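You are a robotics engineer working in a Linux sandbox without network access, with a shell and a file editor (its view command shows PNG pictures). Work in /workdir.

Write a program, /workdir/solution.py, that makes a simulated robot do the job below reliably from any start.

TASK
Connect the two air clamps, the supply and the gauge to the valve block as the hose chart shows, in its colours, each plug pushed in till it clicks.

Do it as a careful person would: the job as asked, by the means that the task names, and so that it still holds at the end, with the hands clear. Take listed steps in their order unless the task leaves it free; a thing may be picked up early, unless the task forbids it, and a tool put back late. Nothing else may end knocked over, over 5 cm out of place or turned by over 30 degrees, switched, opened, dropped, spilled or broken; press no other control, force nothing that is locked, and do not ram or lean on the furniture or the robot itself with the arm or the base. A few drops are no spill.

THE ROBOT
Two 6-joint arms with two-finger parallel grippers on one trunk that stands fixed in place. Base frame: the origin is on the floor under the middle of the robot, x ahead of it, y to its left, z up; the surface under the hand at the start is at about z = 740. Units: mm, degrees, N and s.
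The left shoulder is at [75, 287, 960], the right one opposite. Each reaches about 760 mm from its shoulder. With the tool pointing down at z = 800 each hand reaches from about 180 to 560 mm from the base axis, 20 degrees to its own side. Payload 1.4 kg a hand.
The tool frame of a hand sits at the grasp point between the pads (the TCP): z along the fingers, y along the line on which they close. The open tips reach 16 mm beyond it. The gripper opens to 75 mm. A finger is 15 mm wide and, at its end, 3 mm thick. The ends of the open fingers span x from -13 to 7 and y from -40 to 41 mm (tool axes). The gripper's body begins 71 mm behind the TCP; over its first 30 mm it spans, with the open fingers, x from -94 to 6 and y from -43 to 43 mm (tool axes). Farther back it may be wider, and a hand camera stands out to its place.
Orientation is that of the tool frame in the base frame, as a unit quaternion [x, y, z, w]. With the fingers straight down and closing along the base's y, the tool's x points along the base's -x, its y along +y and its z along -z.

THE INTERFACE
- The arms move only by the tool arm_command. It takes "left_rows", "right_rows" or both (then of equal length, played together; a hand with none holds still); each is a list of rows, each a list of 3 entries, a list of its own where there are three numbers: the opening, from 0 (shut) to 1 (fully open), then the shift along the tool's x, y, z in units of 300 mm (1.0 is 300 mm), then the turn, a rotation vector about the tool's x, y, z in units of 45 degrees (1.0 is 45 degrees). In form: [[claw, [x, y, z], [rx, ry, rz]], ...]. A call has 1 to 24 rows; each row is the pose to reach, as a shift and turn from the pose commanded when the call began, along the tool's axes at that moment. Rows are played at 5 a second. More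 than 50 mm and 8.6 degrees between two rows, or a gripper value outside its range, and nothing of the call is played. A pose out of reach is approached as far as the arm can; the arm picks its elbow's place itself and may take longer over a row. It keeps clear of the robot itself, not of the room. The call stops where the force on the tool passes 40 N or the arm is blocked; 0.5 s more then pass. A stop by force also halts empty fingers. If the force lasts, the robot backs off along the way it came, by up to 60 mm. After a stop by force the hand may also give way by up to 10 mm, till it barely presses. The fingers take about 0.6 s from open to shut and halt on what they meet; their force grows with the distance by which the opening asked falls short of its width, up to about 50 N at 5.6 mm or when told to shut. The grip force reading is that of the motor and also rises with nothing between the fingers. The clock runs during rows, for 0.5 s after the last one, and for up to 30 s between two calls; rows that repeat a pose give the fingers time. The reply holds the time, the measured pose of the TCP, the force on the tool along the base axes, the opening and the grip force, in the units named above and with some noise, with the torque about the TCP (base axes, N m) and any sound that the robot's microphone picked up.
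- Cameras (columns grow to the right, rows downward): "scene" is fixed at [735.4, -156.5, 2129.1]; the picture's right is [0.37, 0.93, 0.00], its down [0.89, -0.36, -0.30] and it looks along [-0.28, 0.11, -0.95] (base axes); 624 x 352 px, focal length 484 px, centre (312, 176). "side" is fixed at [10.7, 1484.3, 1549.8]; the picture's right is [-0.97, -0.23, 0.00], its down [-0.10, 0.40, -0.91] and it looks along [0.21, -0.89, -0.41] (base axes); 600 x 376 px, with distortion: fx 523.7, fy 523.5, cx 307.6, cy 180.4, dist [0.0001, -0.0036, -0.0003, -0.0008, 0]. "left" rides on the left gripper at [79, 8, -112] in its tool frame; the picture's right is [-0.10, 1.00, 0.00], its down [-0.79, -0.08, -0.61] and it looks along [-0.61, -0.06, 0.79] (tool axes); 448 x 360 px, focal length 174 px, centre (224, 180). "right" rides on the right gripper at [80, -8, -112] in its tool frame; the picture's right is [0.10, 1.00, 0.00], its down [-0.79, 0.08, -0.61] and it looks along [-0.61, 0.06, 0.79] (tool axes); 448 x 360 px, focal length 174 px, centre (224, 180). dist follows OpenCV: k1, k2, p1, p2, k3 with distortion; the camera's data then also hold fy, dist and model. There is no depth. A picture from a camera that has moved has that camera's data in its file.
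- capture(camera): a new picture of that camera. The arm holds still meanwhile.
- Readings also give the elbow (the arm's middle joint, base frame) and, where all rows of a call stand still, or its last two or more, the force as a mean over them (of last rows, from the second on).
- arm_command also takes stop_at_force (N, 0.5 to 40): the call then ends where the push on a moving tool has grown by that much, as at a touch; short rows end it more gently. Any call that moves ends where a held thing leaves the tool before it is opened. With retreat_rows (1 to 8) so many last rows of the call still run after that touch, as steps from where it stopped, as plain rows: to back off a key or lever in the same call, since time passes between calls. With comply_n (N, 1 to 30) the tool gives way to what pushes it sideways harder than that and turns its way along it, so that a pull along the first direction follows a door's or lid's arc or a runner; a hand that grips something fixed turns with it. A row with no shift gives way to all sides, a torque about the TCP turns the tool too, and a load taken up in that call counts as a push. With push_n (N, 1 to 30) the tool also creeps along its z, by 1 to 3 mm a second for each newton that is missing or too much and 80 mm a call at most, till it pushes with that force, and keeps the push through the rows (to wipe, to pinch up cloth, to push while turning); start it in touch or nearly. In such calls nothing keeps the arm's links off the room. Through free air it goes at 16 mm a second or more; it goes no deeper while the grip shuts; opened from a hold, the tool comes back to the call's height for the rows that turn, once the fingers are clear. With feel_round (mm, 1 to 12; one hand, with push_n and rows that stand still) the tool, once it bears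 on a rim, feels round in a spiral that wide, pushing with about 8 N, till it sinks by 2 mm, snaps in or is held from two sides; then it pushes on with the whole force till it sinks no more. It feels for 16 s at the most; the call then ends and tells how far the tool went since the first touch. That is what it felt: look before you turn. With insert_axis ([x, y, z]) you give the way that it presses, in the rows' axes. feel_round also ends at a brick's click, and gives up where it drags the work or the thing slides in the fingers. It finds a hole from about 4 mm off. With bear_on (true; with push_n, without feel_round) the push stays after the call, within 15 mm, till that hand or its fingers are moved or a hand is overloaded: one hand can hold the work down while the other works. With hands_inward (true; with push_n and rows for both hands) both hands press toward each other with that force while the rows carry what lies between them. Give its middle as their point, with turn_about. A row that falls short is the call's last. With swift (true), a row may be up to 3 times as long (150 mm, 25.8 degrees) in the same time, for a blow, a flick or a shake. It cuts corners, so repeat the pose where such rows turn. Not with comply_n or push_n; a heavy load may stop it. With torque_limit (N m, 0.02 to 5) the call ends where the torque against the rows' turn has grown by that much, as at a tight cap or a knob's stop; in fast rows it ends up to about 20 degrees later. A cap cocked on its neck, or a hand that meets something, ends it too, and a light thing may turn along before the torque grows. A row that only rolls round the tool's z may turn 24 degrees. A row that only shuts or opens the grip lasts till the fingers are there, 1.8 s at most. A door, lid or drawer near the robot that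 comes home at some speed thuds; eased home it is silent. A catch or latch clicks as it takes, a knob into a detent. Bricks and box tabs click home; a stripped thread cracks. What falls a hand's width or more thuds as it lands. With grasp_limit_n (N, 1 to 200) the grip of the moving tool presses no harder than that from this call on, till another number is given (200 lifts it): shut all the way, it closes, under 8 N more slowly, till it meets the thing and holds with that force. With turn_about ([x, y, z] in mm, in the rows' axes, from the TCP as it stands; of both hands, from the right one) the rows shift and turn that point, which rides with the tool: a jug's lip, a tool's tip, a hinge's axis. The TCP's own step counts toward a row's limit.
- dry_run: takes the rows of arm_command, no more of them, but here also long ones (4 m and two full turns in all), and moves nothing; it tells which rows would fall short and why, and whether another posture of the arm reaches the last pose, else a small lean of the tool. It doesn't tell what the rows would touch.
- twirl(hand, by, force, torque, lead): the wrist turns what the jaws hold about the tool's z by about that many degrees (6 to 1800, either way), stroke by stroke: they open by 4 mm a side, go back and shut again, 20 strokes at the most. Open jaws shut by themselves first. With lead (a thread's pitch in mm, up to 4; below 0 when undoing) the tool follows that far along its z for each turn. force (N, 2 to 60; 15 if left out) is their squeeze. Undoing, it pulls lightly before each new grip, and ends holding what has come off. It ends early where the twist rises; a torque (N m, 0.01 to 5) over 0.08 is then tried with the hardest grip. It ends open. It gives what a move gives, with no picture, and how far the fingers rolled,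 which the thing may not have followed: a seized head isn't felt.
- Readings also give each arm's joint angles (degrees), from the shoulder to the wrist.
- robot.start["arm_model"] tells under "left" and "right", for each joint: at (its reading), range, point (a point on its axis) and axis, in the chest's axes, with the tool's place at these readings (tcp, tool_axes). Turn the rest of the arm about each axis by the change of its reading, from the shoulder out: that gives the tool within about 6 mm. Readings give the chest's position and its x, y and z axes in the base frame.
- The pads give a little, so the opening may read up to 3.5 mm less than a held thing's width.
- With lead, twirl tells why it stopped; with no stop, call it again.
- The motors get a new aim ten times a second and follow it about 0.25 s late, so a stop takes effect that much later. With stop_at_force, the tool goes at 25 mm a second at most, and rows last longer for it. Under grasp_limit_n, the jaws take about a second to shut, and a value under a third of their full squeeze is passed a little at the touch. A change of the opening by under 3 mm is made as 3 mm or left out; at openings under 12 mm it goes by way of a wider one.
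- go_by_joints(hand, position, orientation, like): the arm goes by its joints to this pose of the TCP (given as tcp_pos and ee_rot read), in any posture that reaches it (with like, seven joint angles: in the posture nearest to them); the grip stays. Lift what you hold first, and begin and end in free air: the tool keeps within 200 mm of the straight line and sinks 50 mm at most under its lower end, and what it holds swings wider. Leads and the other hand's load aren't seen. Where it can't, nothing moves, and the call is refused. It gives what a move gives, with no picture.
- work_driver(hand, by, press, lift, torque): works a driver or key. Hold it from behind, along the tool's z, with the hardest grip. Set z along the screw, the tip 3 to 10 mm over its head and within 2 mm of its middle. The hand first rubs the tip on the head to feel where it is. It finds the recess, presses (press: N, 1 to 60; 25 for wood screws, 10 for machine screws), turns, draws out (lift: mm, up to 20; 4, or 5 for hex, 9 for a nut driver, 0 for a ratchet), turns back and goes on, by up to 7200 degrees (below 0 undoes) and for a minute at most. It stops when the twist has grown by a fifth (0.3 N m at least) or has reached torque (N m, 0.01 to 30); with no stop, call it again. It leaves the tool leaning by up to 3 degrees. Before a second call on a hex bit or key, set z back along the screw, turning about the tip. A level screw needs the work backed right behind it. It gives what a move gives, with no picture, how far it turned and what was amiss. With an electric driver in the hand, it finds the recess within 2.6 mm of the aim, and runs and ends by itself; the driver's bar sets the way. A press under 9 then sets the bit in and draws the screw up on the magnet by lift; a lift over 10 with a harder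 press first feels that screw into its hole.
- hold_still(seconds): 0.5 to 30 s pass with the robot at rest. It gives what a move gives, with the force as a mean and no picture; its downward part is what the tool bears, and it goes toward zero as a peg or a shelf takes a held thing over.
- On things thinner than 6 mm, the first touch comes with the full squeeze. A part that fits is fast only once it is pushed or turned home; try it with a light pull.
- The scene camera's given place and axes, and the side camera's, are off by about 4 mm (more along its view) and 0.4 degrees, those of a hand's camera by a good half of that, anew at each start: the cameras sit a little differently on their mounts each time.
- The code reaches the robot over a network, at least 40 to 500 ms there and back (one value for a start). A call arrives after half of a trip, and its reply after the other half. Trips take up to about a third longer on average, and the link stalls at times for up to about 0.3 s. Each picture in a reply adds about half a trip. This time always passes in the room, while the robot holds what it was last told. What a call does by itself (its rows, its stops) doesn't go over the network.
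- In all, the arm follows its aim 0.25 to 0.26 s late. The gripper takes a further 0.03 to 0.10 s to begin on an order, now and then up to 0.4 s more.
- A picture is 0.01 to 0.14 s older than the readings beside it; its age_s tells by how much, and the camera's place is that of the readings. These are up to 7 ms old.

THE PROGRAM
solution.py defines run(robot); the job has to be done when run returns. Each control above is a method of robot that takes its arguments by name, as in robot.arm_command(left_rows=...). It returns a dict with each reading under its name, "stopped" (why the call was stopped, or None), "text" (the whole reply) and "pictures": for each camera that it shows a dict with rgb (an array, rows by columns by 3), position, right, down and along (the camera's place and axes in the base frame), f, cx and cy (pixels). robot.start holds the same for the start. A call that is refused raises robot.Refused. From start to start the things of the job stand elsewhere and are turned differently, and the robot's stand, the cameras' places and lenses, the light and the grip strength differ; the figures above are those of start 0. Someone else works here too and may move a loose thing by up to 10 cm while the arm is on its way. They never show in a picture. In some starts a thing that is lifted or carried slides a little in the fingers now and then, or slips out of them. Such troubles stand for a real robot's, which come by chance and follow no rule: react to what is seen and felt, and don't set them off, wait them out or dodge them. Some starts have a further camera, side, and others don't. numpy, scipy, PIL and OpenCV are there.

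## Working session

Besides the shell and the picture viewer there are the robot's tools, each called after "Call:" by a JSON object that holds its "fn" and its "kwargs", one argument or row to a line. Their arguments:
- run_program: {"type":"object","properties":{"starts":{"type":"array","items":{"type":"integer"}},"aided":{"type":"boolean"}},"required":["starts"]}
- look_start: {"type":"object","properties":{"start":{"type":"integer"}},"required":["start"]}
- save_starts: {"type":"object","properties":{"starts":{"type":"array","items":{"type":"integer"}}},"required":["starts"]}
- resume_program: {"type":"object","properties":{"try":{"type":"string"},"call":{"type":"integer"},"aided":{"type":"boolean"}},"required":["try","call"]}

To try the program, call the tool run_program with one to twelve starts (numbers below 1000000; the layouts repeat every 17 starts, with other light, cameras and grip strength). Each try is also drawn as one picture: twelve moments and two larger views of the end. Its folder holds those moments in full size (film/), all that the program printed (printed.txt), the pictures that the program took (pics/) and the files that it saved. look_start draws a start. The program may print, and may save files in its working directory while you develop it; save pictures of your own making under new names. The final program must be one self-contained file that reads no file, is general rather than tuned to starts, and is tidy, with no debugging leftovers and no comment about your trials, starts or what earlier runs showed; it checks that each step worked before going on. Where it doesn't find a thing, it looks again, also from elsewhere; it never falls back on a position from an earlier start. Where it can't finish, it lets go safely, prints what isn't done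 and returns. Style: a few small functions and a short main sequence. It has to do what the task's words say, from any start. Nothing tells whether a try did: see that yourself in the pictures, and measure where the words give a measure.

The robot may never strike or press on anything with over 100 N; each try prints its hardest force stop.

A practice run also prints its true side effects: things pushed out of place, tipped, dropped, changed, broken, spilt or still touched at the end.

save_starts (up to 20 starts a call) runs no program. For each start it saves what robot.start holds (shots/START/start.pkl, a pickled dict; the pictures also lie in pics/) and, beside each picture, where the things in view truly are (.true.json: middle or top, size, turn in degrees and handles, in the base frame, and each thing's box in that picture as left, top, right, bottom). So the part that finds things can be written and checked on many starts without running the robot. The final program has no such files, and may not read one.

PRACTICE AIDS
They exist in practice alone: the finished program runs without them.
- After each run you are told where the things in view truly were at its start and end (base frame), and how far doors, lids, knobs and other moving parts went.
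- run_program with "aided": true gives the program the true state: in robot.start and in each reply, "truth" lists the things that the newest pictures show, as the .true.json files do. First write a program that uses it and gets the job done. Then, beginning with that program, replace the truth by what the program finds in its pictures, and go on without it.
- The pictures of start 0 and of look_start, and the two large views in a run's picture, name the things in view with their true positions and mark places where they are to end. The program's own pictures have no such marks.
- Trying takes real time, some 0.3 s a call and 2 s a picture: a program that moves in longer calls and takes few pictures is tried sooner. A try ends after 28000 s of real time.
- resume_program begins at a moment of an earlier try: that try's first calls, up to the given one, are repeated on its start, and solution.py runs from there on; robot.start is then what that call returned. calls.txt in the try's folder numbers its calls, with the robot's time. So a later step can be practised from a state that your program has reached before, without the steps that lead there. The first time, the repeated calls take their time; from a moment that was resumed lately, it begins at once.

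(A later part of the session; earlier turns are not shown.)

```bash
cd /workdir; ls; wc -l src/*.py; cat src/core.py
```

```text
__pycache__
ba.py
dev.py
head0.py
kin.py
lib.py
mk.sh
mont.py
pics
runs
shots
solution.py
src
src_v0
src_v1
src_v2
start0
t1.py
t2.py
t3.py
t4.py
t5.py
t6.py
t7.py
t8.py
t_det.py
t_reach.py
v.png
v0.png
v1.png
v2.png
  291 src/core.py
   85 src/dbg.py
   22 src/e1.py
   19 src/e10.py
   15 src/e2.py
   40 src/e3.py
   20 src/e4.py
   31 src/e5.py
   20 src/e6.py
   19 src/e7.py
   22 src/e8.py
   25 src/e9.py
  258 src/job.py
  123 src/plan.py
  169 src/plug.py
 1159 total
import itertools
import re
from dataclasses import dataclass

import cv2
import numpy as np
from scipy import ndimage as ndi
from scipy.optimize import least_squares
from scipy.spatial.transform import Rotation as Rot

TABLE_Z, PORT_Z = 740.0, 785.3
PORT_Y = np.array([346, 242, 198, 110, 66, 22, -22, -66, -110, -198, -242, -346.0])
PORTS = np.array([[0, y, PORT_Z] for y in PORT_Y])
PORT_NAMES = ["SUPPLY OUT", "A HOLD", "A FREE", *(f"valve {k}" for k in range(1, 7)), "B HOLD", "B FREE", "GAUGE IN"]
CHART = [("red", 2, 4), ("blue", 1, 5), ("yellow", 0, 3), ("red", 6, 10), ("blue", 7, 9), ("white", 8, 11)]
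NOSE, SLEEVE, SLEEVE_R, FERRULE, FERRULE_R, HOSE_R, HOSE_LENGTH = 28.0, 14.0, 7.5, 24.0, 4.75, 3.0, 375.0
COLOUR = {port: colour for colour, *ports in CHART for port in ports}
TILT, OPEN_GAP, REST_Z = 30.0, 26.0, TABLE_Z + SLEEVE_R
GRIP, SIGHT = np.array([[-14, 0, 10], [1, 0, -0.42]])
SPARE_STEPS = 16
AHEAD, LEFT, UP = np.eye(3)
norm = np.linalg.norm


def turn(vector):
    return Rot.from_rotvec(vector, degrees=True).as_matrix()


def turn_of(matrix):
    return Rot.from_matrix(matrix).as_rotvec(degrees=True)


def grid(*axes):
    return np.stack(np.meshgrid(*axes, indexing="ij"), -1).reshape(-1, len(axes))


def tool_axes(yaw, tilt):
    """Fingers down, leaning forward by tilt, heading yaw."""
    return turn([0, 0, yaw]) @ turn([0, 180 - tilt, 0])


class View:
    """A colour-balanced picture and the pose of its camera."""

    def __init__(self, picture):
        rgb = picture["rgb"].astype(np.float32)
        total = rgb.sum(2) + 1
        grey = (np.ptp(rgb, axis=2) < 0.12 * total) & (total > 90) & (total < 600)
        self.rgb = rgb / (3 * np.median(rgb[grey] / total[grey, None], axis=0))
        self.place = np.array(picture["position"], float)
        self.axes = np.array([picture["right"], picture["down"], picture["along"]], float).T
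        self.f = picture["f"]
        self.centre = np.array([picture["cx"], picture["cy"]]) - 0.5

    def project(self, points):
        local = (np.asarray(points) - self.place) @ self.axes
        return local[..., :2] / np.maximum(local[..., 2:], 1) * self.f + self.centre

    def at_height(self, pixels, z):
        flat = (np.asarray(pixels, float) - self.centre) / self.f
        rays = flat @ self.axes[:, :2].T + self.axes[:, 2]
        return self.place + rays * (z - self.place[2]) / np.minimum(rays[..., 2:], -0.01)


def find_bores(view):
    """Pixel centres of dark spots that are ringed by brass."""
    r, g, b = cv2.GaussianBlur(view.rgb, (0, 0), 0.6).transpose(2, 0, 1)
    brass = np.clip(np.minimum(r - b, 3 * (g - b)) * (r > 0.98 * g) / (r + 15), 0, 0.55)

    def around(image, radius):
        image = cv2.GaussianBlur(image, (0, 0), radius / 6)
        shifts = [np.float32([[1, 0, radius * np.cos(a)], [0, 1, radius * np.sin(a)]])
                  for a in np.arange(12) * np.pi / 6]
        return np.sort([cv2.warpAffine(image, s, image.shape[::-1]) for s in shifts], axis=0)

    radii = (3, 3.8, 4.8, 6, 7.5, 9.5)
    scores = np.array([around(brass, k)[1] * np.clip(
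        1 - cv2.GaussianBlur(r, (0, 0), k / 5) / (around(r, k)[2] + 1), 0, 1) for k in radii])
    best, bores = scores.max(0), []
    for v, u in zip(*np.nonzero((best == ndi.maximum_filter(best, 9)) & (best > 0.07))):
        radius = radii[scores[:, v, u].argmax()]
        k = int(1.2 * radius) + 1
        if min(u, v) < k or u + k >= r.shape[1] or v + k >= r.shape[0]:
            continue
        vs, us = np.mgrid[v - k:v + k + 1, u - k:u + k + 1]
        patch, centre = view.rgb[vs, us, 0], np.array([u, v], float)
        for _ in range(4):
            d = np.hypot(us - centre[0], vs - centre[1]) / radius
            ring, dark = np.median(patch[abs(d - 1) < 0.2]), patch[d < 0.5].min()
            weight = np.clip(0.8 * ring + 0.2 * dark - patch, 0, 0.6 * abs(ring - dark))
            weight = weight * np.clip((0.8 - d) * radius + 0.5, 0, 1) + 1e-6
            centre = np.array([(weight * us).sum(), (weight * vs).sum()]) / weight.sum()
        bores.append(centre)
    return np.array(bores).reshape(-1, 2)


def match_row(bores):
    """Pairs (port, pixel) if the bores show the row's spacing unmistakably."""
    bores = bores[np.argsort(-bores[:, 0])]
    found = set()
    for picks in itertools.combinations(range(len(bores)), 3):
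        if min(np.diff(picks)) < 2 or picks[2] - picks[0] < len(bores) - 4:
            continue
        (u0, v0), _, (u2, v2) = bores[list(picks)]
        us = bores[list(picks), 0]
        for ports in itertools.combinations(range(len(PORT_Y)), 3):
            y = PORT_Y[list(ports)]
            a, b, c = np.linalg.lstsq(np.c_[y, np.ones(3), -us * y], us, rcond=None)[0]
            u = (a * PORT_Y + b) / (c * PORT_Y + 1)
            gaps = norm(np.c_[u, v0 + (u - u0) * (v2 - v0) / (u2 - u0)][:, None] - bores, axis=2)
            if abs(c) < 1.5e-3:
                found.add(tuple((k, gaps[k].argmin()) for k in np.nonzero(gaps.min(1) < 1.2)[0]))
    ranked = sorted(found, key=len, reverse=True)
    if not ranked or len(ranked[0]) < 7:
        return []
    if any(len(k) >= len(ranked[0]) and not set(k) & set(ranked[0]) for k in ranked):
        return []
    return [(port, bores[i]) for port, i in ranked[0]]


class Row:
    """Kalman estimate of the row of ports (x, y, yaw) and of the errors in both arms' readings.

    An arm's errors are six joint offsets, a shift of the tool, and a slack that changes as it moves.
    """

    ARM_SIGMA = np.array([0.7, 1.2, 1.5, 3, 1.2, 2.5, 5, 4, 5, 1.3, 1.3, 1.3, 0.3, 0.6, 0.3])

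    def __init__(self):
        self.state = np.r_[500.0, np.zeros(32)]
        self.cov = np.diag(np.r_[200, 200, 6, self.ARM_SIGMA, self.ARM_SIGMA] ** 2)
        self.filled = set()

    def forget_slack(self, own, travel):
        keep, slack = np.exp(-travel / 150), np.arange(own.stop - 6, own.stop)
        self.state[slack] *= keep
        self.cov[slack] *= keep
        self.cov[:, slack] *= keep
        self.cov[slack, slack] += (1 - keep ** 2) * self.ARM_SIGMA[-6:] ** 2

    def update(self, predict, pairs):
        """Takes in the pairs (port, pixel) that agree with predict(state) and returns their ports."""
        whiten = np.linalg.inv(np.linalg.cholesky(self.cov))
        while pairs:
            ports, pixels = [k for k, _ in pairs], np.array([pixel for _, pixel in pairs])
            fit = least_squares(lambda x: np.r_[whiten @ (x - self.state), (predict(x)[ports] - pixels).ravel() / 0.25],
                                self.state, method="lm")
            miss = norm(fit.fun[len(fit.x):].reshape(-1, 2), axis=1)
            if miss.max() < 2.5 and norm(fit.fun[:len(fit.x)]) < 6:
                self.state, self.cov = fit.x, np.linalg.inv(fit.jac.T @ fit.jac)
                return ports
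            del pairs[miss.argmax()]
        return []


class Arm:
    """One soft-jointed arm. Its poses are true ones in the row's frame, unless they are called read."""

    STIFFNESS = np.array([80, 80, 80, 10, 10, 10.0])
    WIDE, NARROW = np.array([[0.72, 1.8, 1.45, 1.35, 1.3, 1.0], [0.2, 0.85, 0.6, 0.6, 0.5, 0.4]])

    def __init__(self, robot, side, row):
        self.robot, self.side, self.row, self.reply = robot, side, row, robot.start
        self.sign, self.own = (1, slice(3, 18)) if side == "left" else (-1, slice(18, 33))
        model = robot.start["arm_model"][side]
        self.used = np.any(model["axis"], axis=1)
        self.joints = [np.array(model[key])[self.used] for key in ("axis", "point", "at")]
        self.tool = np.array(model["tcp"]), np.array(model["tool_axes"]).T
        self.gap, self.oriented, self.clicked = OPEN_GAP, False, False
        self.take(robot.start)
        self.aim = self.looked = self.reading

    def take(self, reply):
        self.reply, self.angles = reply, np.array(reply[f"{self.side}_joint angles"])[self.used]
        self.reading = np.array(reply[f"{self.side}_tcp_pos"]), Rot.from_quat(reply[f"{self.side}_ee_rot"]).as_matrix()
        self.width = reply[f"{self.side}_finger_gap"]
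        self.jacobian = self.chain(self.angles)[2]

    def chain(self, angles):
        """Read tool place, tool axes and Jacobian (per degree) at these joint angles."""
        R, t, lines = np.eye(3), np.zeros(3), []
        for axis, point, at, angle in zip(*self.joints, angles):
            axis, point = R @ axis, R @ point + t
            step = turn(axis * (angle - at))
            R, t = step @ R, step @ (t - point) + point
            lines.append((axis, point))
        tcp = R @ self.tool[0] + t
        jacobian = np.array([np.r_[np.radians(np.cross(axis, tcp - point)), axis] for axis, point in lines]).T
        return tcp + self.reply["chest position"], R @ self.tool[1], jacobian

    def correction(self, state):
        """The shift and the turn that take the read pose of the tool to the true one."""
        (p, R), own, back = self.reading, state[self.own], turn(-state[2] * UP)
        error = self.jacobian @ own[:6] + np.r_[R @ own[6:9], 0, 0, 0] + own[9:]
        return back @ (p + error[:3] - np.r_[state[:2], 0]), back @ turn(error[3:]), back

    def pose(self):
        p, twist, _ = self.correction(self.row.state)
        return p, twist @ self.reading[1]

    def as_read(self, p, R):
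        here, twist, back = self.correction(self.row.state)
        return self.reading[0] + (p - here) @ back, twist.T @ R

    def rows(self, poses):
        p, R = self.aim
        return {f"{self.side}_rows": [[self.gap / 75, list(R.T @ (q - p) / 300), list(turn_of(R.T @ S) / 45)] for q, S in poses]}

    def reaches(self, *poses):
        return not re.search(r"row \d+:", self.robot.dry_run(**self.rows([self.as_read(*pose) for pose in poses]))["text"])

    def look(self):
        """Takes a picture, refines the estimate by the bores in it and corrects its pose."""
        return self.register(self.robot.capture(camera=self.side)["pictures"][self.side])

    def register(self, picture):
        view, row, (tcp, R) = View(picture), self.row, self.reading
        place, axes = view.place, view.axes
        row.forget_slack(self.own, 20 + norm(tcp - self.looked[0]) + 3 * norm(turn_of(R @ self.looked[1].T)))
        self.looked = tcp, R

        def predict(state):
            p, twist, _ = self.correction(state)
            view.place, view.axes = p + twist @ (place - tcp), twist @ axes
            return view.project(PORTS)

        bores, pairs = find_bores(view), []
        if not self.oriented:
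            pairs = match_row(bores)
        elif len(bores):
            gaps = norm(predict(row.state)[:, None] - bores, axis=2)
            depth = (PORTS - view.place) @ view.axes[:, 2]
            pairs = [(k, bores[gaps[k].argmin()]) for k in range(len(gaps))
                     if depth[k] > 50 and gaps[k].min() * depth[k] / view.f < (4 if k in row.filled else 14)]
        view.ports = row.update(predict, pairs)
        row.filled -= set(view.ports)
        self.oriented |= len(view.ports) > 5
        predict(row.state)
        view.tool, view.gap = self.pose(), self.width
        return view

    def play(self, poses, stride=42):
        """Plays read poses in as many rows and calls as it takes. Tells whether it got through."""
        steps, (p0, R0) = [], self.aim
        for p, R in poses:
            twist = turn_of(R @ R0.T)
            n = int(1 + max(norm(p - p0) / stride, norm(twist) / 8.4))
            steps += [(p0 + (p - p0) * k / n, turn(twist * k / n) @ R0) for k in range(1, n + 1)]
            p0, R0 = p, R
        for part in np.array_split(np.arange(len(steps)), (len(steps) + 23) // 24):
            self.take(self.robot.arm_command(**self.rows(steps[part[0]:part[-1] + 1])))
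            halted = self.reply["stopped"] or "out of reach" in self.reply["text"]
            self.aim = self.reading if halted else steps[part[-1]]
            self.clicked |= bool(re.search(r"heard:.*(snap|click)", self.reply["text"]))
            if halted:
                return False
        return True

    def move(self, *poses, stride=42):
        """Goes through the poses and comes to rest."""
        return self.play([self.as_read(*pose) for pose in poses + poses[-1:]], stride)

    def strain(self, places, R, offsets, forces=0.0):
        """Plays one row for each place. On top, the joints are told these offsets and, for the held plug to push
        ahead with these forces, as much more as they bend under them."""
        (tcp, axes, J), ahead, poses = self.chain(self.angles), turn(self.row.state[2] * UP)[:, 0], []
        give = np.degrees(np.degrees(J[:3].T @ ahead) + J[3:].T @ np.cross(-GRIP, ahead)) / self.STIFFNESS / 1000
        for place, offset in zip(places, offsets + np.multiply.outer(forces, give)):
            p, S = self.as_read(place, R)
            q, T, _ = self.chain(self.angles + offset)
            poses.append((p + q - tcp, T @ axes.T @ S))
        return self.play(poses, 49)

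    def dither(self, count, swings):
        """Joint offsets that swing to and fro to loosen the friction (1 is wide, 0 narrow) and hardly move the tool aside."""
        signs, rows = grid([1], *[[1, -1]] * 5), np.arange(count)
        signs = signs[norm(signs * self.WIDE @ self.jacobian[1:3].T, axis=1).argmin()]
        sides = (-1) ** (rows // 2) * (rows < count - 1)
        return sides[:, None] * signs * (self.NARROW + np.multiply.outer(swings, self.WIDE - self.NARROW))

    def wobble(self, p, R):
        """Goes to a pose with a dying wobble, which leaves no joint held off it by friction.

        Later moves count from where the tool has come to rest, which makes up for the arm's sag.
        """
        self.strain([p] * 19, R, self.dither(19, 1 - np.arange(19) // 2 / 8))
        self.aim = self.reading

    def grip(self, gap):
        self.gap = gap
        self.play([self.aim] * 2)
```

```bash
cd /workdir; cat src/job.py
```

```text
def park(arm):
    arm.move((np.array([230, arm.sign * 400, 980]) - np.r_[arm.row.state[:2], 0], tool_axes(0, 0)))


def find_row(arm):
    """Looks for the row of ports, then at it from several sides to learn the arm's errors."""
    for x, y, z, tilt in ((330, 60, 900, 40), (360, 160, 900, 35), (340, -20, 880, 40), (400, 60, 920, 30)):
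        arm.move((np.array([x, arm.sign * y, z]) - np.r_[arm.row.state[:2], 0], tool_axes(0, tilt)))
        arm.look()
        if arm.oriented:
            break
    else:
        return False
    for x, y, z, yaw, tilt in ((-80, 70, 830, 0, 35), (-110, 330, 850, -25, 30), (-90, 180, 830, 25, 25)):
        arm.move((np.array([x, arm.sign * y, z]), tool_axes(arm.sign * yaw, tilt)))
        arm.look()
    return True


def survey(arm, again, missed):
    """A far view and two near ones of this arm's side, from elsewhere when it looks again."""
    views, shift = [], np.array([[0, 0], [-25, -65], [15, 65]][again % 3])
    for x, y, z in ((-200, 150, 950), (-80, 320, 860), (-80, 110, 860)):
        arm.move((np.r_[(shift + [x, y]) * [1, arm.sign], z], tool_axes(0, 0)))
        views.append(arm.look())
    return Scene(views, arm.row.filled, missed)


def grasp_pose(plug, along=0, tilt=TILT):
    """The fingertips on the table beside the back of the sleeve, or so far along the plug's axis from there."""
    axes = turn(plug.yaw * UP)
    return np.r_[plug.centre[:2], REST_Z] + axes @ (GRIP + (along + (TILT - tilt) / 5) * AHEAD), axes @ tool_axes(0, tilt)


def lean_for(arm, plug, along=0):
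    """The tilt at which the hand gets at a plug: leaning if it can, else upright, else None."""
    for tilt in (TILT, 0):
        p, R = grasp_pose(plug, along, tilt)
        if arm.reaches((p + [-16, 0, 40], R), (p + [-10, 0, -3], R), (p + [8, 0, -3], R)):
            return tilt


def find_again(view, plug):
    """The plug as a close view shows it, if it still lies there."""
    spots = plug.at(*grid(np.arange(-15, 16, 1.5), np.arange(-7.5, 8, 1.5)).T)
    near = [other for other in find_plugs(view, plug.colour, spots) if other.axes[:, 0] @ plug.axes[:, 0] > 0.9]
    if not near:
        return None
    found = fit_plug(view, near[0], np.array([4, 3, 1.2, 3, 6]), (5, 3, 2, 1.5, 1.5))
    found.centre += 0.5 * ((plug.centre - found.centre) @ found.axes[:, 0]) * found.axes[:, 0]
    return found


def pick(arm, plug, along=0, tilt=TILT):
    """Looks at a plug from close by and takes it. Tells whether the fingers hold something of the right width."""
    p, R = grasp_pose(plug, along, tilt)
    above = 38 * UP - 8 * plug.axes[:, 0]
    arm.move((p + above + 45 * UP, R), (p + above + 5 * UP, R))
    arm.wobble(p + above, R)
    plug = find_again(arm.look(), plug)
    if plug is None:
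        return False
    p, R = grasp_pose(plug, along, tilt)
    heights = np.clip(np.linspace(1, -0.35, 15), -0.03, 1)
    arm.strain(p + np.outer(heights, above), R, arm.dither(15, np.linspace(0.8, 0.3, 15)))
    if abs((arm.pose()[0] - p) @ plug.axes).max() > 7:
        return False
    arm.grip(2)
    return (11.5 if along == 0 else 3.2) < arm.width < 15.5


def carry(arm, goal, height, axes):
    """Draws the held plug out from under the ports, lifts it so high and brings the hand to the goal."""
    p, R = arm.pose()
    clear = np.array([min(p[0], -75), p[1], p[2] + 6])
    over = np.array([min(goal[0], -85), goal[1], height])
    arm.move((clear, R), (np.r_[clear[:2], height], R), (over, axes), (goal, axes), stride=20)


def passes_fitted(arm, y):
    low, high = sorted((arm.pose()[0][1], y))
    return any(low - 25 < PORT_Y[port] < high + 25 for port in arm.row.filled)


def let_go(arm):
    arm.grip(OPEN_GAP)
    p, R = arm.pose()
    clear = p - 45 * R[:, 2]
    clear[0] = max(clear[0], min(p[0], -145))
    arm.move((clear, R), (np.r_[clear[:2], 870], R))


def held_plug(view, colour):
    """The plug between the fingers in the tool's frame, if it sits well enough to be pushed in."""
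    p, R = view.tool
    axes = R @ tool_axes(0, TILT).T
    guess = Plug(colour, p - axes @ GRIP, axes)
    plug = max((fit_plug(view, guess, np.array([5, 2, 1.2, 8, 1.5]), start=start) for start in (0, 7, -7)),
               key=lambda plug: plug.score)
    ahead = (plug.centre - p) @ plug.axes[:, 0]
    if view.gap < 11 or plug.score < 0.6 or not 7 < ahead < 24 or norm(turn_of(plug.axes @ axes.T)) > 14:
        return None
    return Plug(colour, (plug.centre - p) @ R, R.T @ plug.axes)


def offer(held, nose):
    """The tool pose that has the held plug level, with its nose there."""
    R = turn(AHEAD * -np.degrees(np.arcsin(held.axes[1, 2]))) @ held.axes.T
    return nose - R @ held.at(NOSE), R


def before(arm, port):
    """The place from which the hand's camera sees the bore between the fingers, over the held plug."""
    return PORTS[port] + GRIP + [-NOSE - 22, 3 * arm.sign, -6]


def sight(arm, port):
    """A picture taken at rest before the port that shows its bore, or enough others."""
    for aside in (0, 0, 4, -4):
        arm.wobble(before(arm, port) + aside * LEFT, tool_axes(0, TILT))
        view = arm.look()
        if port in view.ports or len(view.ports) > 2 or arm.width < 11:
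            break
    return view


def feel_in(arm, mouth, R):
    """Touches the port along the camera's line of sight, then scrubs the nose across it for the bore to catch it."""
    arm.strain(mouth + np.outer(np.r_[-12, -9, np.linspace(-6, 9, 10)], SIGHT), R, arm.dither(12, 0.6))
    rim, k = mouth + SIGHT * (arm.pose()[0] - mouth)[0], np.arange(24)
    aside = np.interp(k, [0, 3, 21, 23], [0, 12, 12, 0]) * (-1) ** ((k + 1) // 2)
    arm.strain(rim + np.c_[0 * k, aside, np.interp(k, [0, 3, 22, 23], [-1, -5, 4, 0])], R, arm.dither(24, 0.4), 2)
    return rim


def press(arm, rim, R, force):
    """Pushes the plug ahead with this force and eases off. Tells whether its nose is in the bore."""
    ramp = np.linspace(0, force, 2 + force // 4)[1:]
    forces = np.r_[ramp, [force] * 4, ramp[-2::-1], 0]
    arm.strain([rim + 8 * AHEAD] * len(forces), R, arm.dither(len(forces), 0.5), forces)
    went = arm.pose()[0] - rim
    return went[0] > 3 and norm(went[1:]) < 7


def insert(arm, port):
    """Lines the held plug up with the bore and pushes it in until it clicks."""
    for aside, up in ((0, 0), (0, -2), (-3, 1), (3, 1)):
        held = held_plug(sight(arm, port), COLOUR[port])
        if held is None:
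            return False
        mouth, R = offer(held, PORTS[port] + [0, aside, up])
        rim, arm.clicked = feel_in(arm, mouth, R), False
        for force in (13, 33, 35, 37):
            if not press(arm, rim, R, force) or arm.clicked:
                break
        if arm.clicked:
            return True
        arm.strain(rim + np.outer(np.linspace(0, -32, 9), AHEAD), R, arm.dither(9, 0.6))
    return False


def connect(arm, scene, plug):
    goal, level = before(arm, plug.port), tool_axes(0, TILT)
    if pick(arm, plug):
        carry(arm, goal, goal[2] + 42 * passes_fitted(arm, goal[1]), level)
        if insert(arm, plug.port):
            arm.row.filled.add(plug.port)
        elif arm.width > 11:
            carry(arm, np.array([-95, goal[1], REST_Z]) + GRIP, goal[2], level)
    else:
        scene.missed.append(plug.at(0))
    let_go(arm)


def shift(arm, scene, plug, urgent):
    """Lays a plug down at a free spot, taking it wherever it is easiest to get at."""
    ways = sorted((0, -20, -42), key=lambda along: scene.effort(plug, along) - along / 150)
    along, tilt = next(((along, tilt) for along in ways if (tilt := lean_for(arm, plug, along)) is not None), (0, 0))
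    places = (Plug(plug.colour, spot, np.eye(3)) for spot in scene.free_spots(plug, urgent)[:40])
    place = next((place for place in places if lean_for(arm, place) == TILT), None)
    if place and pick(arm, plug, along, tilt):
        goal, R = grasp_pose(place, along, tilt)
        over = passes_fitted(arm, goal[1]) and cramp(plug, scene.hoses) < 0.5
        carry(arm, goal, goal[2] + (75 if over else 10), R)
    else:
        scene.missed.append(plug.at(along))
    let_go(arm)


def next_plug(arm, scene):
    """The plug that this arm had best fit next."""
    def rank(plug):
        return (scene.cost(plug) + 0.5 * (arm.sign * PORT_Y[plug.port] < 0)
                - 0.15 * (plug.mate.port in scene.filled) - 0.1 * (plug.colour == "red"))

    plugs = [plug for plug in scene.plugs if plug.port is not None and arm.sign * PORT_Y[plug.port] > -30]
    return next((plug for plug in sorted(plugs, key=rank) if lean_for(arm, plug) is not None
                 and arm.reaches((PORTS[plug.port] + GRIP, tool_axes(0, TILT)))), None)


def step(arm, scene, shifts):
    """Fits the easiest plug or, if none is easy, moves what is in the way. Tells whether there was anything to do."""
    plug = next_plug(arm, scene)
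    if plug is None:
        return False
    troubles = {**scene.harms(plug), plug: scene.effort(plug) + 10 * (lean_for(arm, plug) != TILT)}
    worst = next((other for other in sorted(troubles, key=troubles.get, reverse=True)
                  if troubles[other] > 0.6 + 0.5 * shifts[plug.port] and lean_for(arm, other) is not None), None)
    if worst:
        shift(arm, scene, worst, plug.port)
        shifts[plug.port] += 1
    else:
        connect(arm, scene, plug)
    return True


def untangle(arm, scene):
    """Moves a plug whose hose cannot be followed, so that it shows better. Tells whether there was one."""
    plugs = [plug for plug in scene.plugs if plug.port is None and arm.sign * plug.centre[1] > -60]
    if plugs:
        shift(arm, scene, min(plugs, key=scene.effort), None)
    return bool(plugs)


def work(arms):
    """Each arm in turn fills the ports on its side; a last look at each side shows whether they stayed filled."""
    filled, missed, shifts, steps = arms[0].row.filled, [], np.zeros(len(PORTS)), 0
    for arm in arms * 3:
        ports, again = {port for port in range(len(PORTS)) if arm.sign * PORT_Y[port] > 0}, 0
        if ports <= filled or not (arm.oriented or find_row(arm)):
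            continue
        while again < 3 and steps < len(PORTS) + SPARE_STEPS:
            scene = survey(arm, again, missed)
            if ports <= filled:
                break
            if step(arm, scene, shifts):
                steps, again = steps + 1, 0
            else:
                again += 1
        if again == 3 and untangle(arm, scene):
            steps += 1
        park(arm)


def run(robot):
    row = Row()
    arms = [Arm(robot, side, row) for side in ("left", "right")]
    try:
        park(arms[1])
        work(arms)
    except robot.Refused as refusal:
        print("Stopped by a refused call:", refusal)
        for arm in arms:
            let_go(arm)
    for port in sorted(set(range(len(PORTS))) - row.filled):
        print(f"Not done: no {COLOUR[port]} plug has clicked into {PORT_NAMES[port]}.")
```

```bash
cd /workdir; cat src/plan.py; cat src/dbg.py
```

```text
def seated(port):
    return Plug(COLOUR[port], PORTS[port] - SLEEVE * AHEAD, np.eye(3), port=port)


def loose_plugs(views, colour, filled):
    """The plugs of one colour that lie on the table, each as its best view shows it."""
    spots, found = grid(np.arange(-330, 20, 2.5), np.arange(-650, 650, 2.5), [REST_Z]), []
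    for view in views:
        fitted = view.at_height(view.project(PORTS[[k for k in filled if COLOUR[k] == colour]] - SLEEVE * AHEAD), REST_Z)
        for guess in find_plugs(view, colour, spots[in_sight(view, spots)]):
            plug = fit_plug(view, guess, np.array([4, 4, 1.2, 3, 8]), (3, 2, 1.5))
            if plug.score * guess.score > 0.3 and plug.score > 0.55 and (norm(fitted - guess.centre, axis=1) > 16).all():
                plug.score *= guess.score * min(1, 300 / norm(view.place - plug.centre))
                found.append(plug)
    plugs = []
    for plug in sorted(found, key=lambda plug: -plug.score):
        if all(norm(plug.centre - other.centre) > 14 for other in plugs):
            plugs.append(plug)
    return plugs


def pair_up(view, ends, complete):
    """The pairs of ends that clearly belong to one hose each."""
    links = link_costs(view, ends) - (28 if complete else 16)
    pairs = [pair for pair in itertools.combinations(range(len(ends)), 2) if links[pair] < 0]
    choices = [(), *zip(pairs), *(two for two in itertools.combinations(pairs, 2) if not set(two[0]) & set(two[1]))]
    costs = np.array([sum(links[pair] for pair in choice) for choice in choices])
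    likely = [set(choice) for choice, cost in zip(choices, costs) if cost < costs.min() + 4]
    return [(ends[i], ends[j]) for i, j in set.intersection(*likely)]


def assign_ports(views, colour, filled):
    """The loose plugs of one colour; those whose hose can be followed get their mate and their port."""
    routes = [ports for c, *ports in CHART if c == colour and not filled.issuperset(ports)]
    ends = [seated(port) for route in routes for port in route if port in filled]
    loose = loose_plugs(views, colour, filled)[:2 * len(routes) + 1 - len(ends)] if routes else []
    ends += loose
    if len(routes) == 1 and len(ends) == 2 and loose:
        hoses = [ends]
    else:
        hoses = pair_up(views[0], ends, len(ends) >= 2 * len(routes)) if loose else []
    hoses.sort(key=lambda hose: -hose[0].centre[1] - hose[1].centre[1])
    fresh = [route for route in routes if filled.isdisjoint(route)]
    for k, (one, other) in enumerate(hoses):
        one.mate, other.mate = other, one
        if one.port is not None and other.port is None:
            other.port = next(sum(route) - one.port for route in routes if one.port in route)
        elif one.port is None and fresh:
            on_left = k == 0 if len(hoses) == 2 else one.centre[1] + other.centre[1] > 0
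            swap = (other.centre - one.centre) @ (one.axes[:, 1] + other.axes[:, 1]) > 0
            one.port, other.port = fresh.pop(0 if on_left else -1)[::-1 if swap else 1]
    return loose


def raised(port, curved=True):
    """Where a plug fitted at this port and the first half of its hose will hang."""
    other = next(sum(ports) - port for _, *ports in CHART if port in ports)
    across, angles = (PORT_Y[other] - PORT_Y[port]) / 2, np.linspace(0, np.pi / 2, 30)
    deep = np.sqrt(2 * (HOSE_LENGTH / np.pi) ** 2 - across ** 2)
    hose = seated(port).at(-FERRULE - deep * np.sin(angles), curved * across * (1 - np.cos(angles)), -12 * angles ** 2)
    return np.r_[seated(port).at(np.arange(-20, 15, 7)), hose]


def cramp(plug, hoses, shifts=np.zeros(3)):
    """How much raised hoses (0 to 1) are in the way of fingers that take this plug, were it shifted so."""
    local = (hoses - plug.centre - shifts[..., None, :]) @ turn(plug.yaw * UP)
    along = abs(local[..., 0] - GRIP[0] - 3 + np.tan(np.radians(TILT)) * (hoses[:, 2] - REST_Z - GRIP[2]))
    room = np.interp(hoses[:, 0], [-90, -50], [26, 46])
    return (np.clip((26 - along) / 10, 0, 1) * np.clip((room - abs(local[..., 1])) / 10, 0, 1)).max(-1, initial=0)


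class Scene:
    """What one survey shows: the loose plugs and the raised hoses of the fitted ones."""

    def __init__(self, views, filled, missed):
        self.views, self.filled, self.missed = views, filled, missed
        colours = sorted(set(COLOUR.values()))
        self.covers = [np.max([cover(view, colour) for colour in colours], axis=0) for view in views]
        self.plugs = [plug for colour in colours for plug in assign_ports(views, colour, filled)]
        self.hoses = np.zeros((0, 3))
        for port in filled:
            path = trace_half(views[0], cover(views[0], COLOUR[port]), seated(port), beam=100)[0][0]
            self.hoses = np.r_[self.hoses, raised(port)[:5], path]

    def effort(self, plug, along=0):
        """How hard it is to take a plug so far along its axis: what hangs above, what lies beside it, earlier misses."""
        feet = plug.at(*grid(np.arange(-14, 7, 3) + along, [-16, -14, -12, 12, 14, 16], [-3]).T)
        slants = [abs((view.place - plug.centre) @ plug.axes[:, 1]) / (view.place[2] - TABLE_Z)
                  + norm(view.place - plug.centre) / 500 - 3 * in_sight(view, feet).mean() for view in self.views]
        k = np.argmin(slants)
        lying = np.mean(sample(self.covers[k], self.views[k].project(feet)) > 0.5)
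        misses = sum(norm(spot - plug.at(along)) < 10 for spot in self.missed)
        return 1.5 * cramp(plug, self.hoses, along * plug.axes[:, 0]) + 2 * lying + 0.7 * misses

    def harms(self, plug):
        """For each other loose plug, how much more it would be buried once this one is fitted."""
        hose = raised(plug.port, curved=plug.mate.port in self.filled)
        return {other: max(0, cramp(other, hose) - cramp(other, self.hoses)) for other in self.plugs if other is not plug}

    def cost(self, plug):
        y, mate = plug.centre[1], plug.mate.centre[1]
        twists = plug.mate.port not in self.filled and (mate - y) * (mate - PORT_Y[plug.port]) < 0
        return self.effort(plug) + sum(self.harms(plug).values()) + 2 * twists

    def free_spots(self, plug, urgent):
        """Places to lay a plug down, best first: off other plugs, and clear of hoses now and later."""
        level = Plug(plug.colour, np.zeros(3), np.eye(3))
        spots = grid([-120, -100, -80], plug.centre[1] + np.arange(-132, 133, 4), [REST_Z])
        way = abs(spots[:, 1] - plug.centre[1])
        costs = 3 * cramp(level, self.hoses, spots) + way / 200 + abs(spots[:, 0] + 95) / 200
        costs += 4 * cramp(plug, self.hoses) * np.clip((way - 45) / 40, 0, 2)
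        for port in set(range(len(PORTS))) - self.filled - {plug.port}:
            hose = np.r_[raised(port), raised(port, curved=False)]
            costs += (2 if port == urgent else 0.5) * cramp(level, hose, spots)
        for other in self.plugs:
            if other is not plug:
                gaps = abs(spots[:, None] - other.at(np.arange(-25, 30, 10)))
                costs += 2 * (np.clip((32 - gaps[..., 1]) / 10, 0, 1) * (gaps[..., 0] < 38)).max(1)
        if plug.port is not None:
            costs += abs(spots[:, 1] - PORT_Y[plug.port]) / 400
        return spots[np.argsort(costs)]

import pickle as _pk, time as _tm, sys as _sys, traceback as _tb
np.set_printoptions(suppress=True,precision=1,linewidth=170,floatmode='fixed',sign=' ')
LOG=[];EV=[];TAG=[''];TRUTH=[None];CALLS=[0];ARMS={}
class _Counting:
    def __init__(s,r): s._r=r;s.start=r.start;s.Refused=r.Refused
    def __getattr__(s,n):
        f=getattr(s._r,n)
        def g(**k):
            r=f(**k);CALLS[0]+=1
            x=[l for l in r['text'].split('\n') if 'out of reach' in l or not l.startswith(('left','right','clock','chest','stops so','taken'))] if n!='dry_run' else []
            if x: P('   !',[y.replace('; the commanded pose is now the measured one','').replace('stopped in ','')[:130] for y in x])
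            return r
        return g
def P(*a): print(f'[{CALLS[0]}]',*a)
def _look(self):
    r=self.robot.capture(camera=self.side);picture=r['pictures'][self.side];TRUTH[0]=r.get('truth')
    v=self.register(picture)
    LOG.append(dict(pic=picture,side=self.side,place=v.place,axes=v.axes,tool=v.tool,gap=v.gap,seen=v.ports,angles=self.angles,reading=self.reading,state=self.row.state.copy(),cov=self.row.cov.copy(),filled=set(self.row.filled),tag=_sys._getframe(1).f_code.co_name,truth=TRUTH[0],call=CALLS[0]))
    v.n=len(LOG)-1
    return v
Arm.look=_look
_init=Arm.__init__
def _i(self,*a): _init(self,*a);ARMS[self.side]=self
Arm.__init__=_i
SNAP={}
def snap():
    a=ARMS['left'];SNAP[CALLS[0]]=dict(state=a.row.state.copy(),cov=a.row.cov.copy(),filled=set(a.row.filled),arms={k:dict(aim=x.aim,gap=x.gap,looked=x.looked,oriented=x.oriented) for k,x in ARMS.items()})
def dump():
    _pk.dump(LOG,open('log.pkl','wb'));_pk.dump(SNAP,open('snap.pkl','wb'))
def rel(a):
    p,R=a.pose();k=abs(PORT_Y-p[1]).argmin();return f'{p-[0,PORT_Y[k],PORT_Z] if TAG[0]=="insert" else p} {turn_of(R@tool_axes(0,TILT).T)} w{a.width} t{a.reply["clock"]:.0f}'
def wrap(name,after,owner=None,before=None):
    f=getattr(owner,name) if owner else globals()[name]
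    def g(*a,**k):
        if not owner and name in('pick','insert','survey','carry','let_go'): TAG[0]=name;snap()
        if before: before(*a,**k)
        r=f(*a,**k);after(r,*a,**k);return r
    setattr(owner,name,g) if owner else globals().__setitem__(name,g)
def ps(p): return f'{p.colour} {p.centre[:2].round().astype(int)} y{p.yaw:.0f} s{p.score:.2f}'
def _sv(r,arm,again,missed):
    P('SURVEY',arm.side,'pic',len(LOG)-3,sorted(arm.row.filled),f't{arm.reply["clock"]:.0f}')
    for p in sorted(r.plugs,key=lambda p:-p.centre[1]):
        if arm.sign*p.centre[1]>-160: print('       ',ps(p),'->',p.port,f'e{r.effort(p):.2f}','' if p.port is None else f'c{r.cost(p):.2f}')
wrap('survey',_sv)
wrap('connect',lambda *a:None,before=lambda arm,sc,p:P('CONNECT',ps(p),'->',p.port))
wrap('shift',lambda *a:None,before=lambda arm,sc,p,*a:P('SHIFT',ps(p),a))
wrap('find_again',lambda r,v,p:P('   again',r and ps(r),r and (r.centre-p.centre)@p.axes,'pic',len(LOG)-1))
wrap('pick',lambda r,arm,p,*a:P('  pick',a,r,rel(arm)))
wrap('carry',lambda r,arm,g,h,R:P('  carry',g,round(h),'err',arm.pose()[0]-g,'w',arm.width))
wrap('let_go',lambda r,arm:None)
def _hp(r,v,c):
    T=tool_axes(0,TILT);P('  held',None if r is None else f'{T@r.centre} {turn_of(T@r.axes)}','w',v.gap,'ports',LOG[-1]['seen'],'pic',len(LOG)-1)
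wrap('held_plug',_hp)
MOUTH=[(np.zeros(3),np.eye(3))]
wrap('offer',lambda r,*a:MOUTH.__setitem__(0,r))
def _d(arm):
    p,R=arm.pose();return f'{p-MOUTH[0][0]} {turn_of(R@MOUTH[0][1].T)}'
def _st(r,arm,p,R,s,f=0):
    if TAG[0]!='insert' or len(p)==19: P('   wob',len(p),arm.pose()[0]-p[-1])
    else: P(f'   push {len(p)} {np.max(f):.0f}',_d(arm))
wrap('strain',_st,Arm)
wrap('insert',lambda r,arm,port:P(' insert',port,r))
_lc=link_costs
def link_costs(v,pl):
    r=_lc(v,pl);print('      links',pl[0].colour,[f'P{p.port}' if p.port is not None else int(p.centre[1]) for p in pl],r[np.triu_indices(len(pl),1)]);return r
_run=run
def run(robot):
    try: main(_Counting(robot))
    except Exception: _tb.print_exc(file=_sys.stdout)
    dump()
    print('FILLED',sorted(ARMS['left'].row.filled),'cpu',round(_tm.process_time()))
main=_run
def restore(robot,run,call):
    S=_pk.load(open(__import__('glob').glob(f'/workdir/runs/{run}*/snap.pkl')[0],'rb'))[call];CALLS[0]=call
    row=Row();row.state,row.cov,row.filled=S['state'],S['cov'],S['filled']
    arms=[Arm(robot,s,row) for s in('left','right')] if 'left_joint angles' in robot.start else None
    for a in arms:
        a.__dict__.update(S['arms'][a.side])
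    return arms
def truth_of(arm,colour,origin,port):
    r=arm.robot.capture(camera=arm.side);m=np.r_[origin,0]+PORTS[port]
    t=min((t for t in r['truth'] if t['name']==colour+' hose plug'),key=lambda t:norm(np.array(t['centre'])-m))
    LOG.append(dict(pic=r['pictures'][arm.side]))
    return f"TRUE nose {np.array(t['centre'])+[26,0,0]-m} yaw {t['yaw']+90} tilt {t['tilt']} pic {len(LOG)-1}"
```

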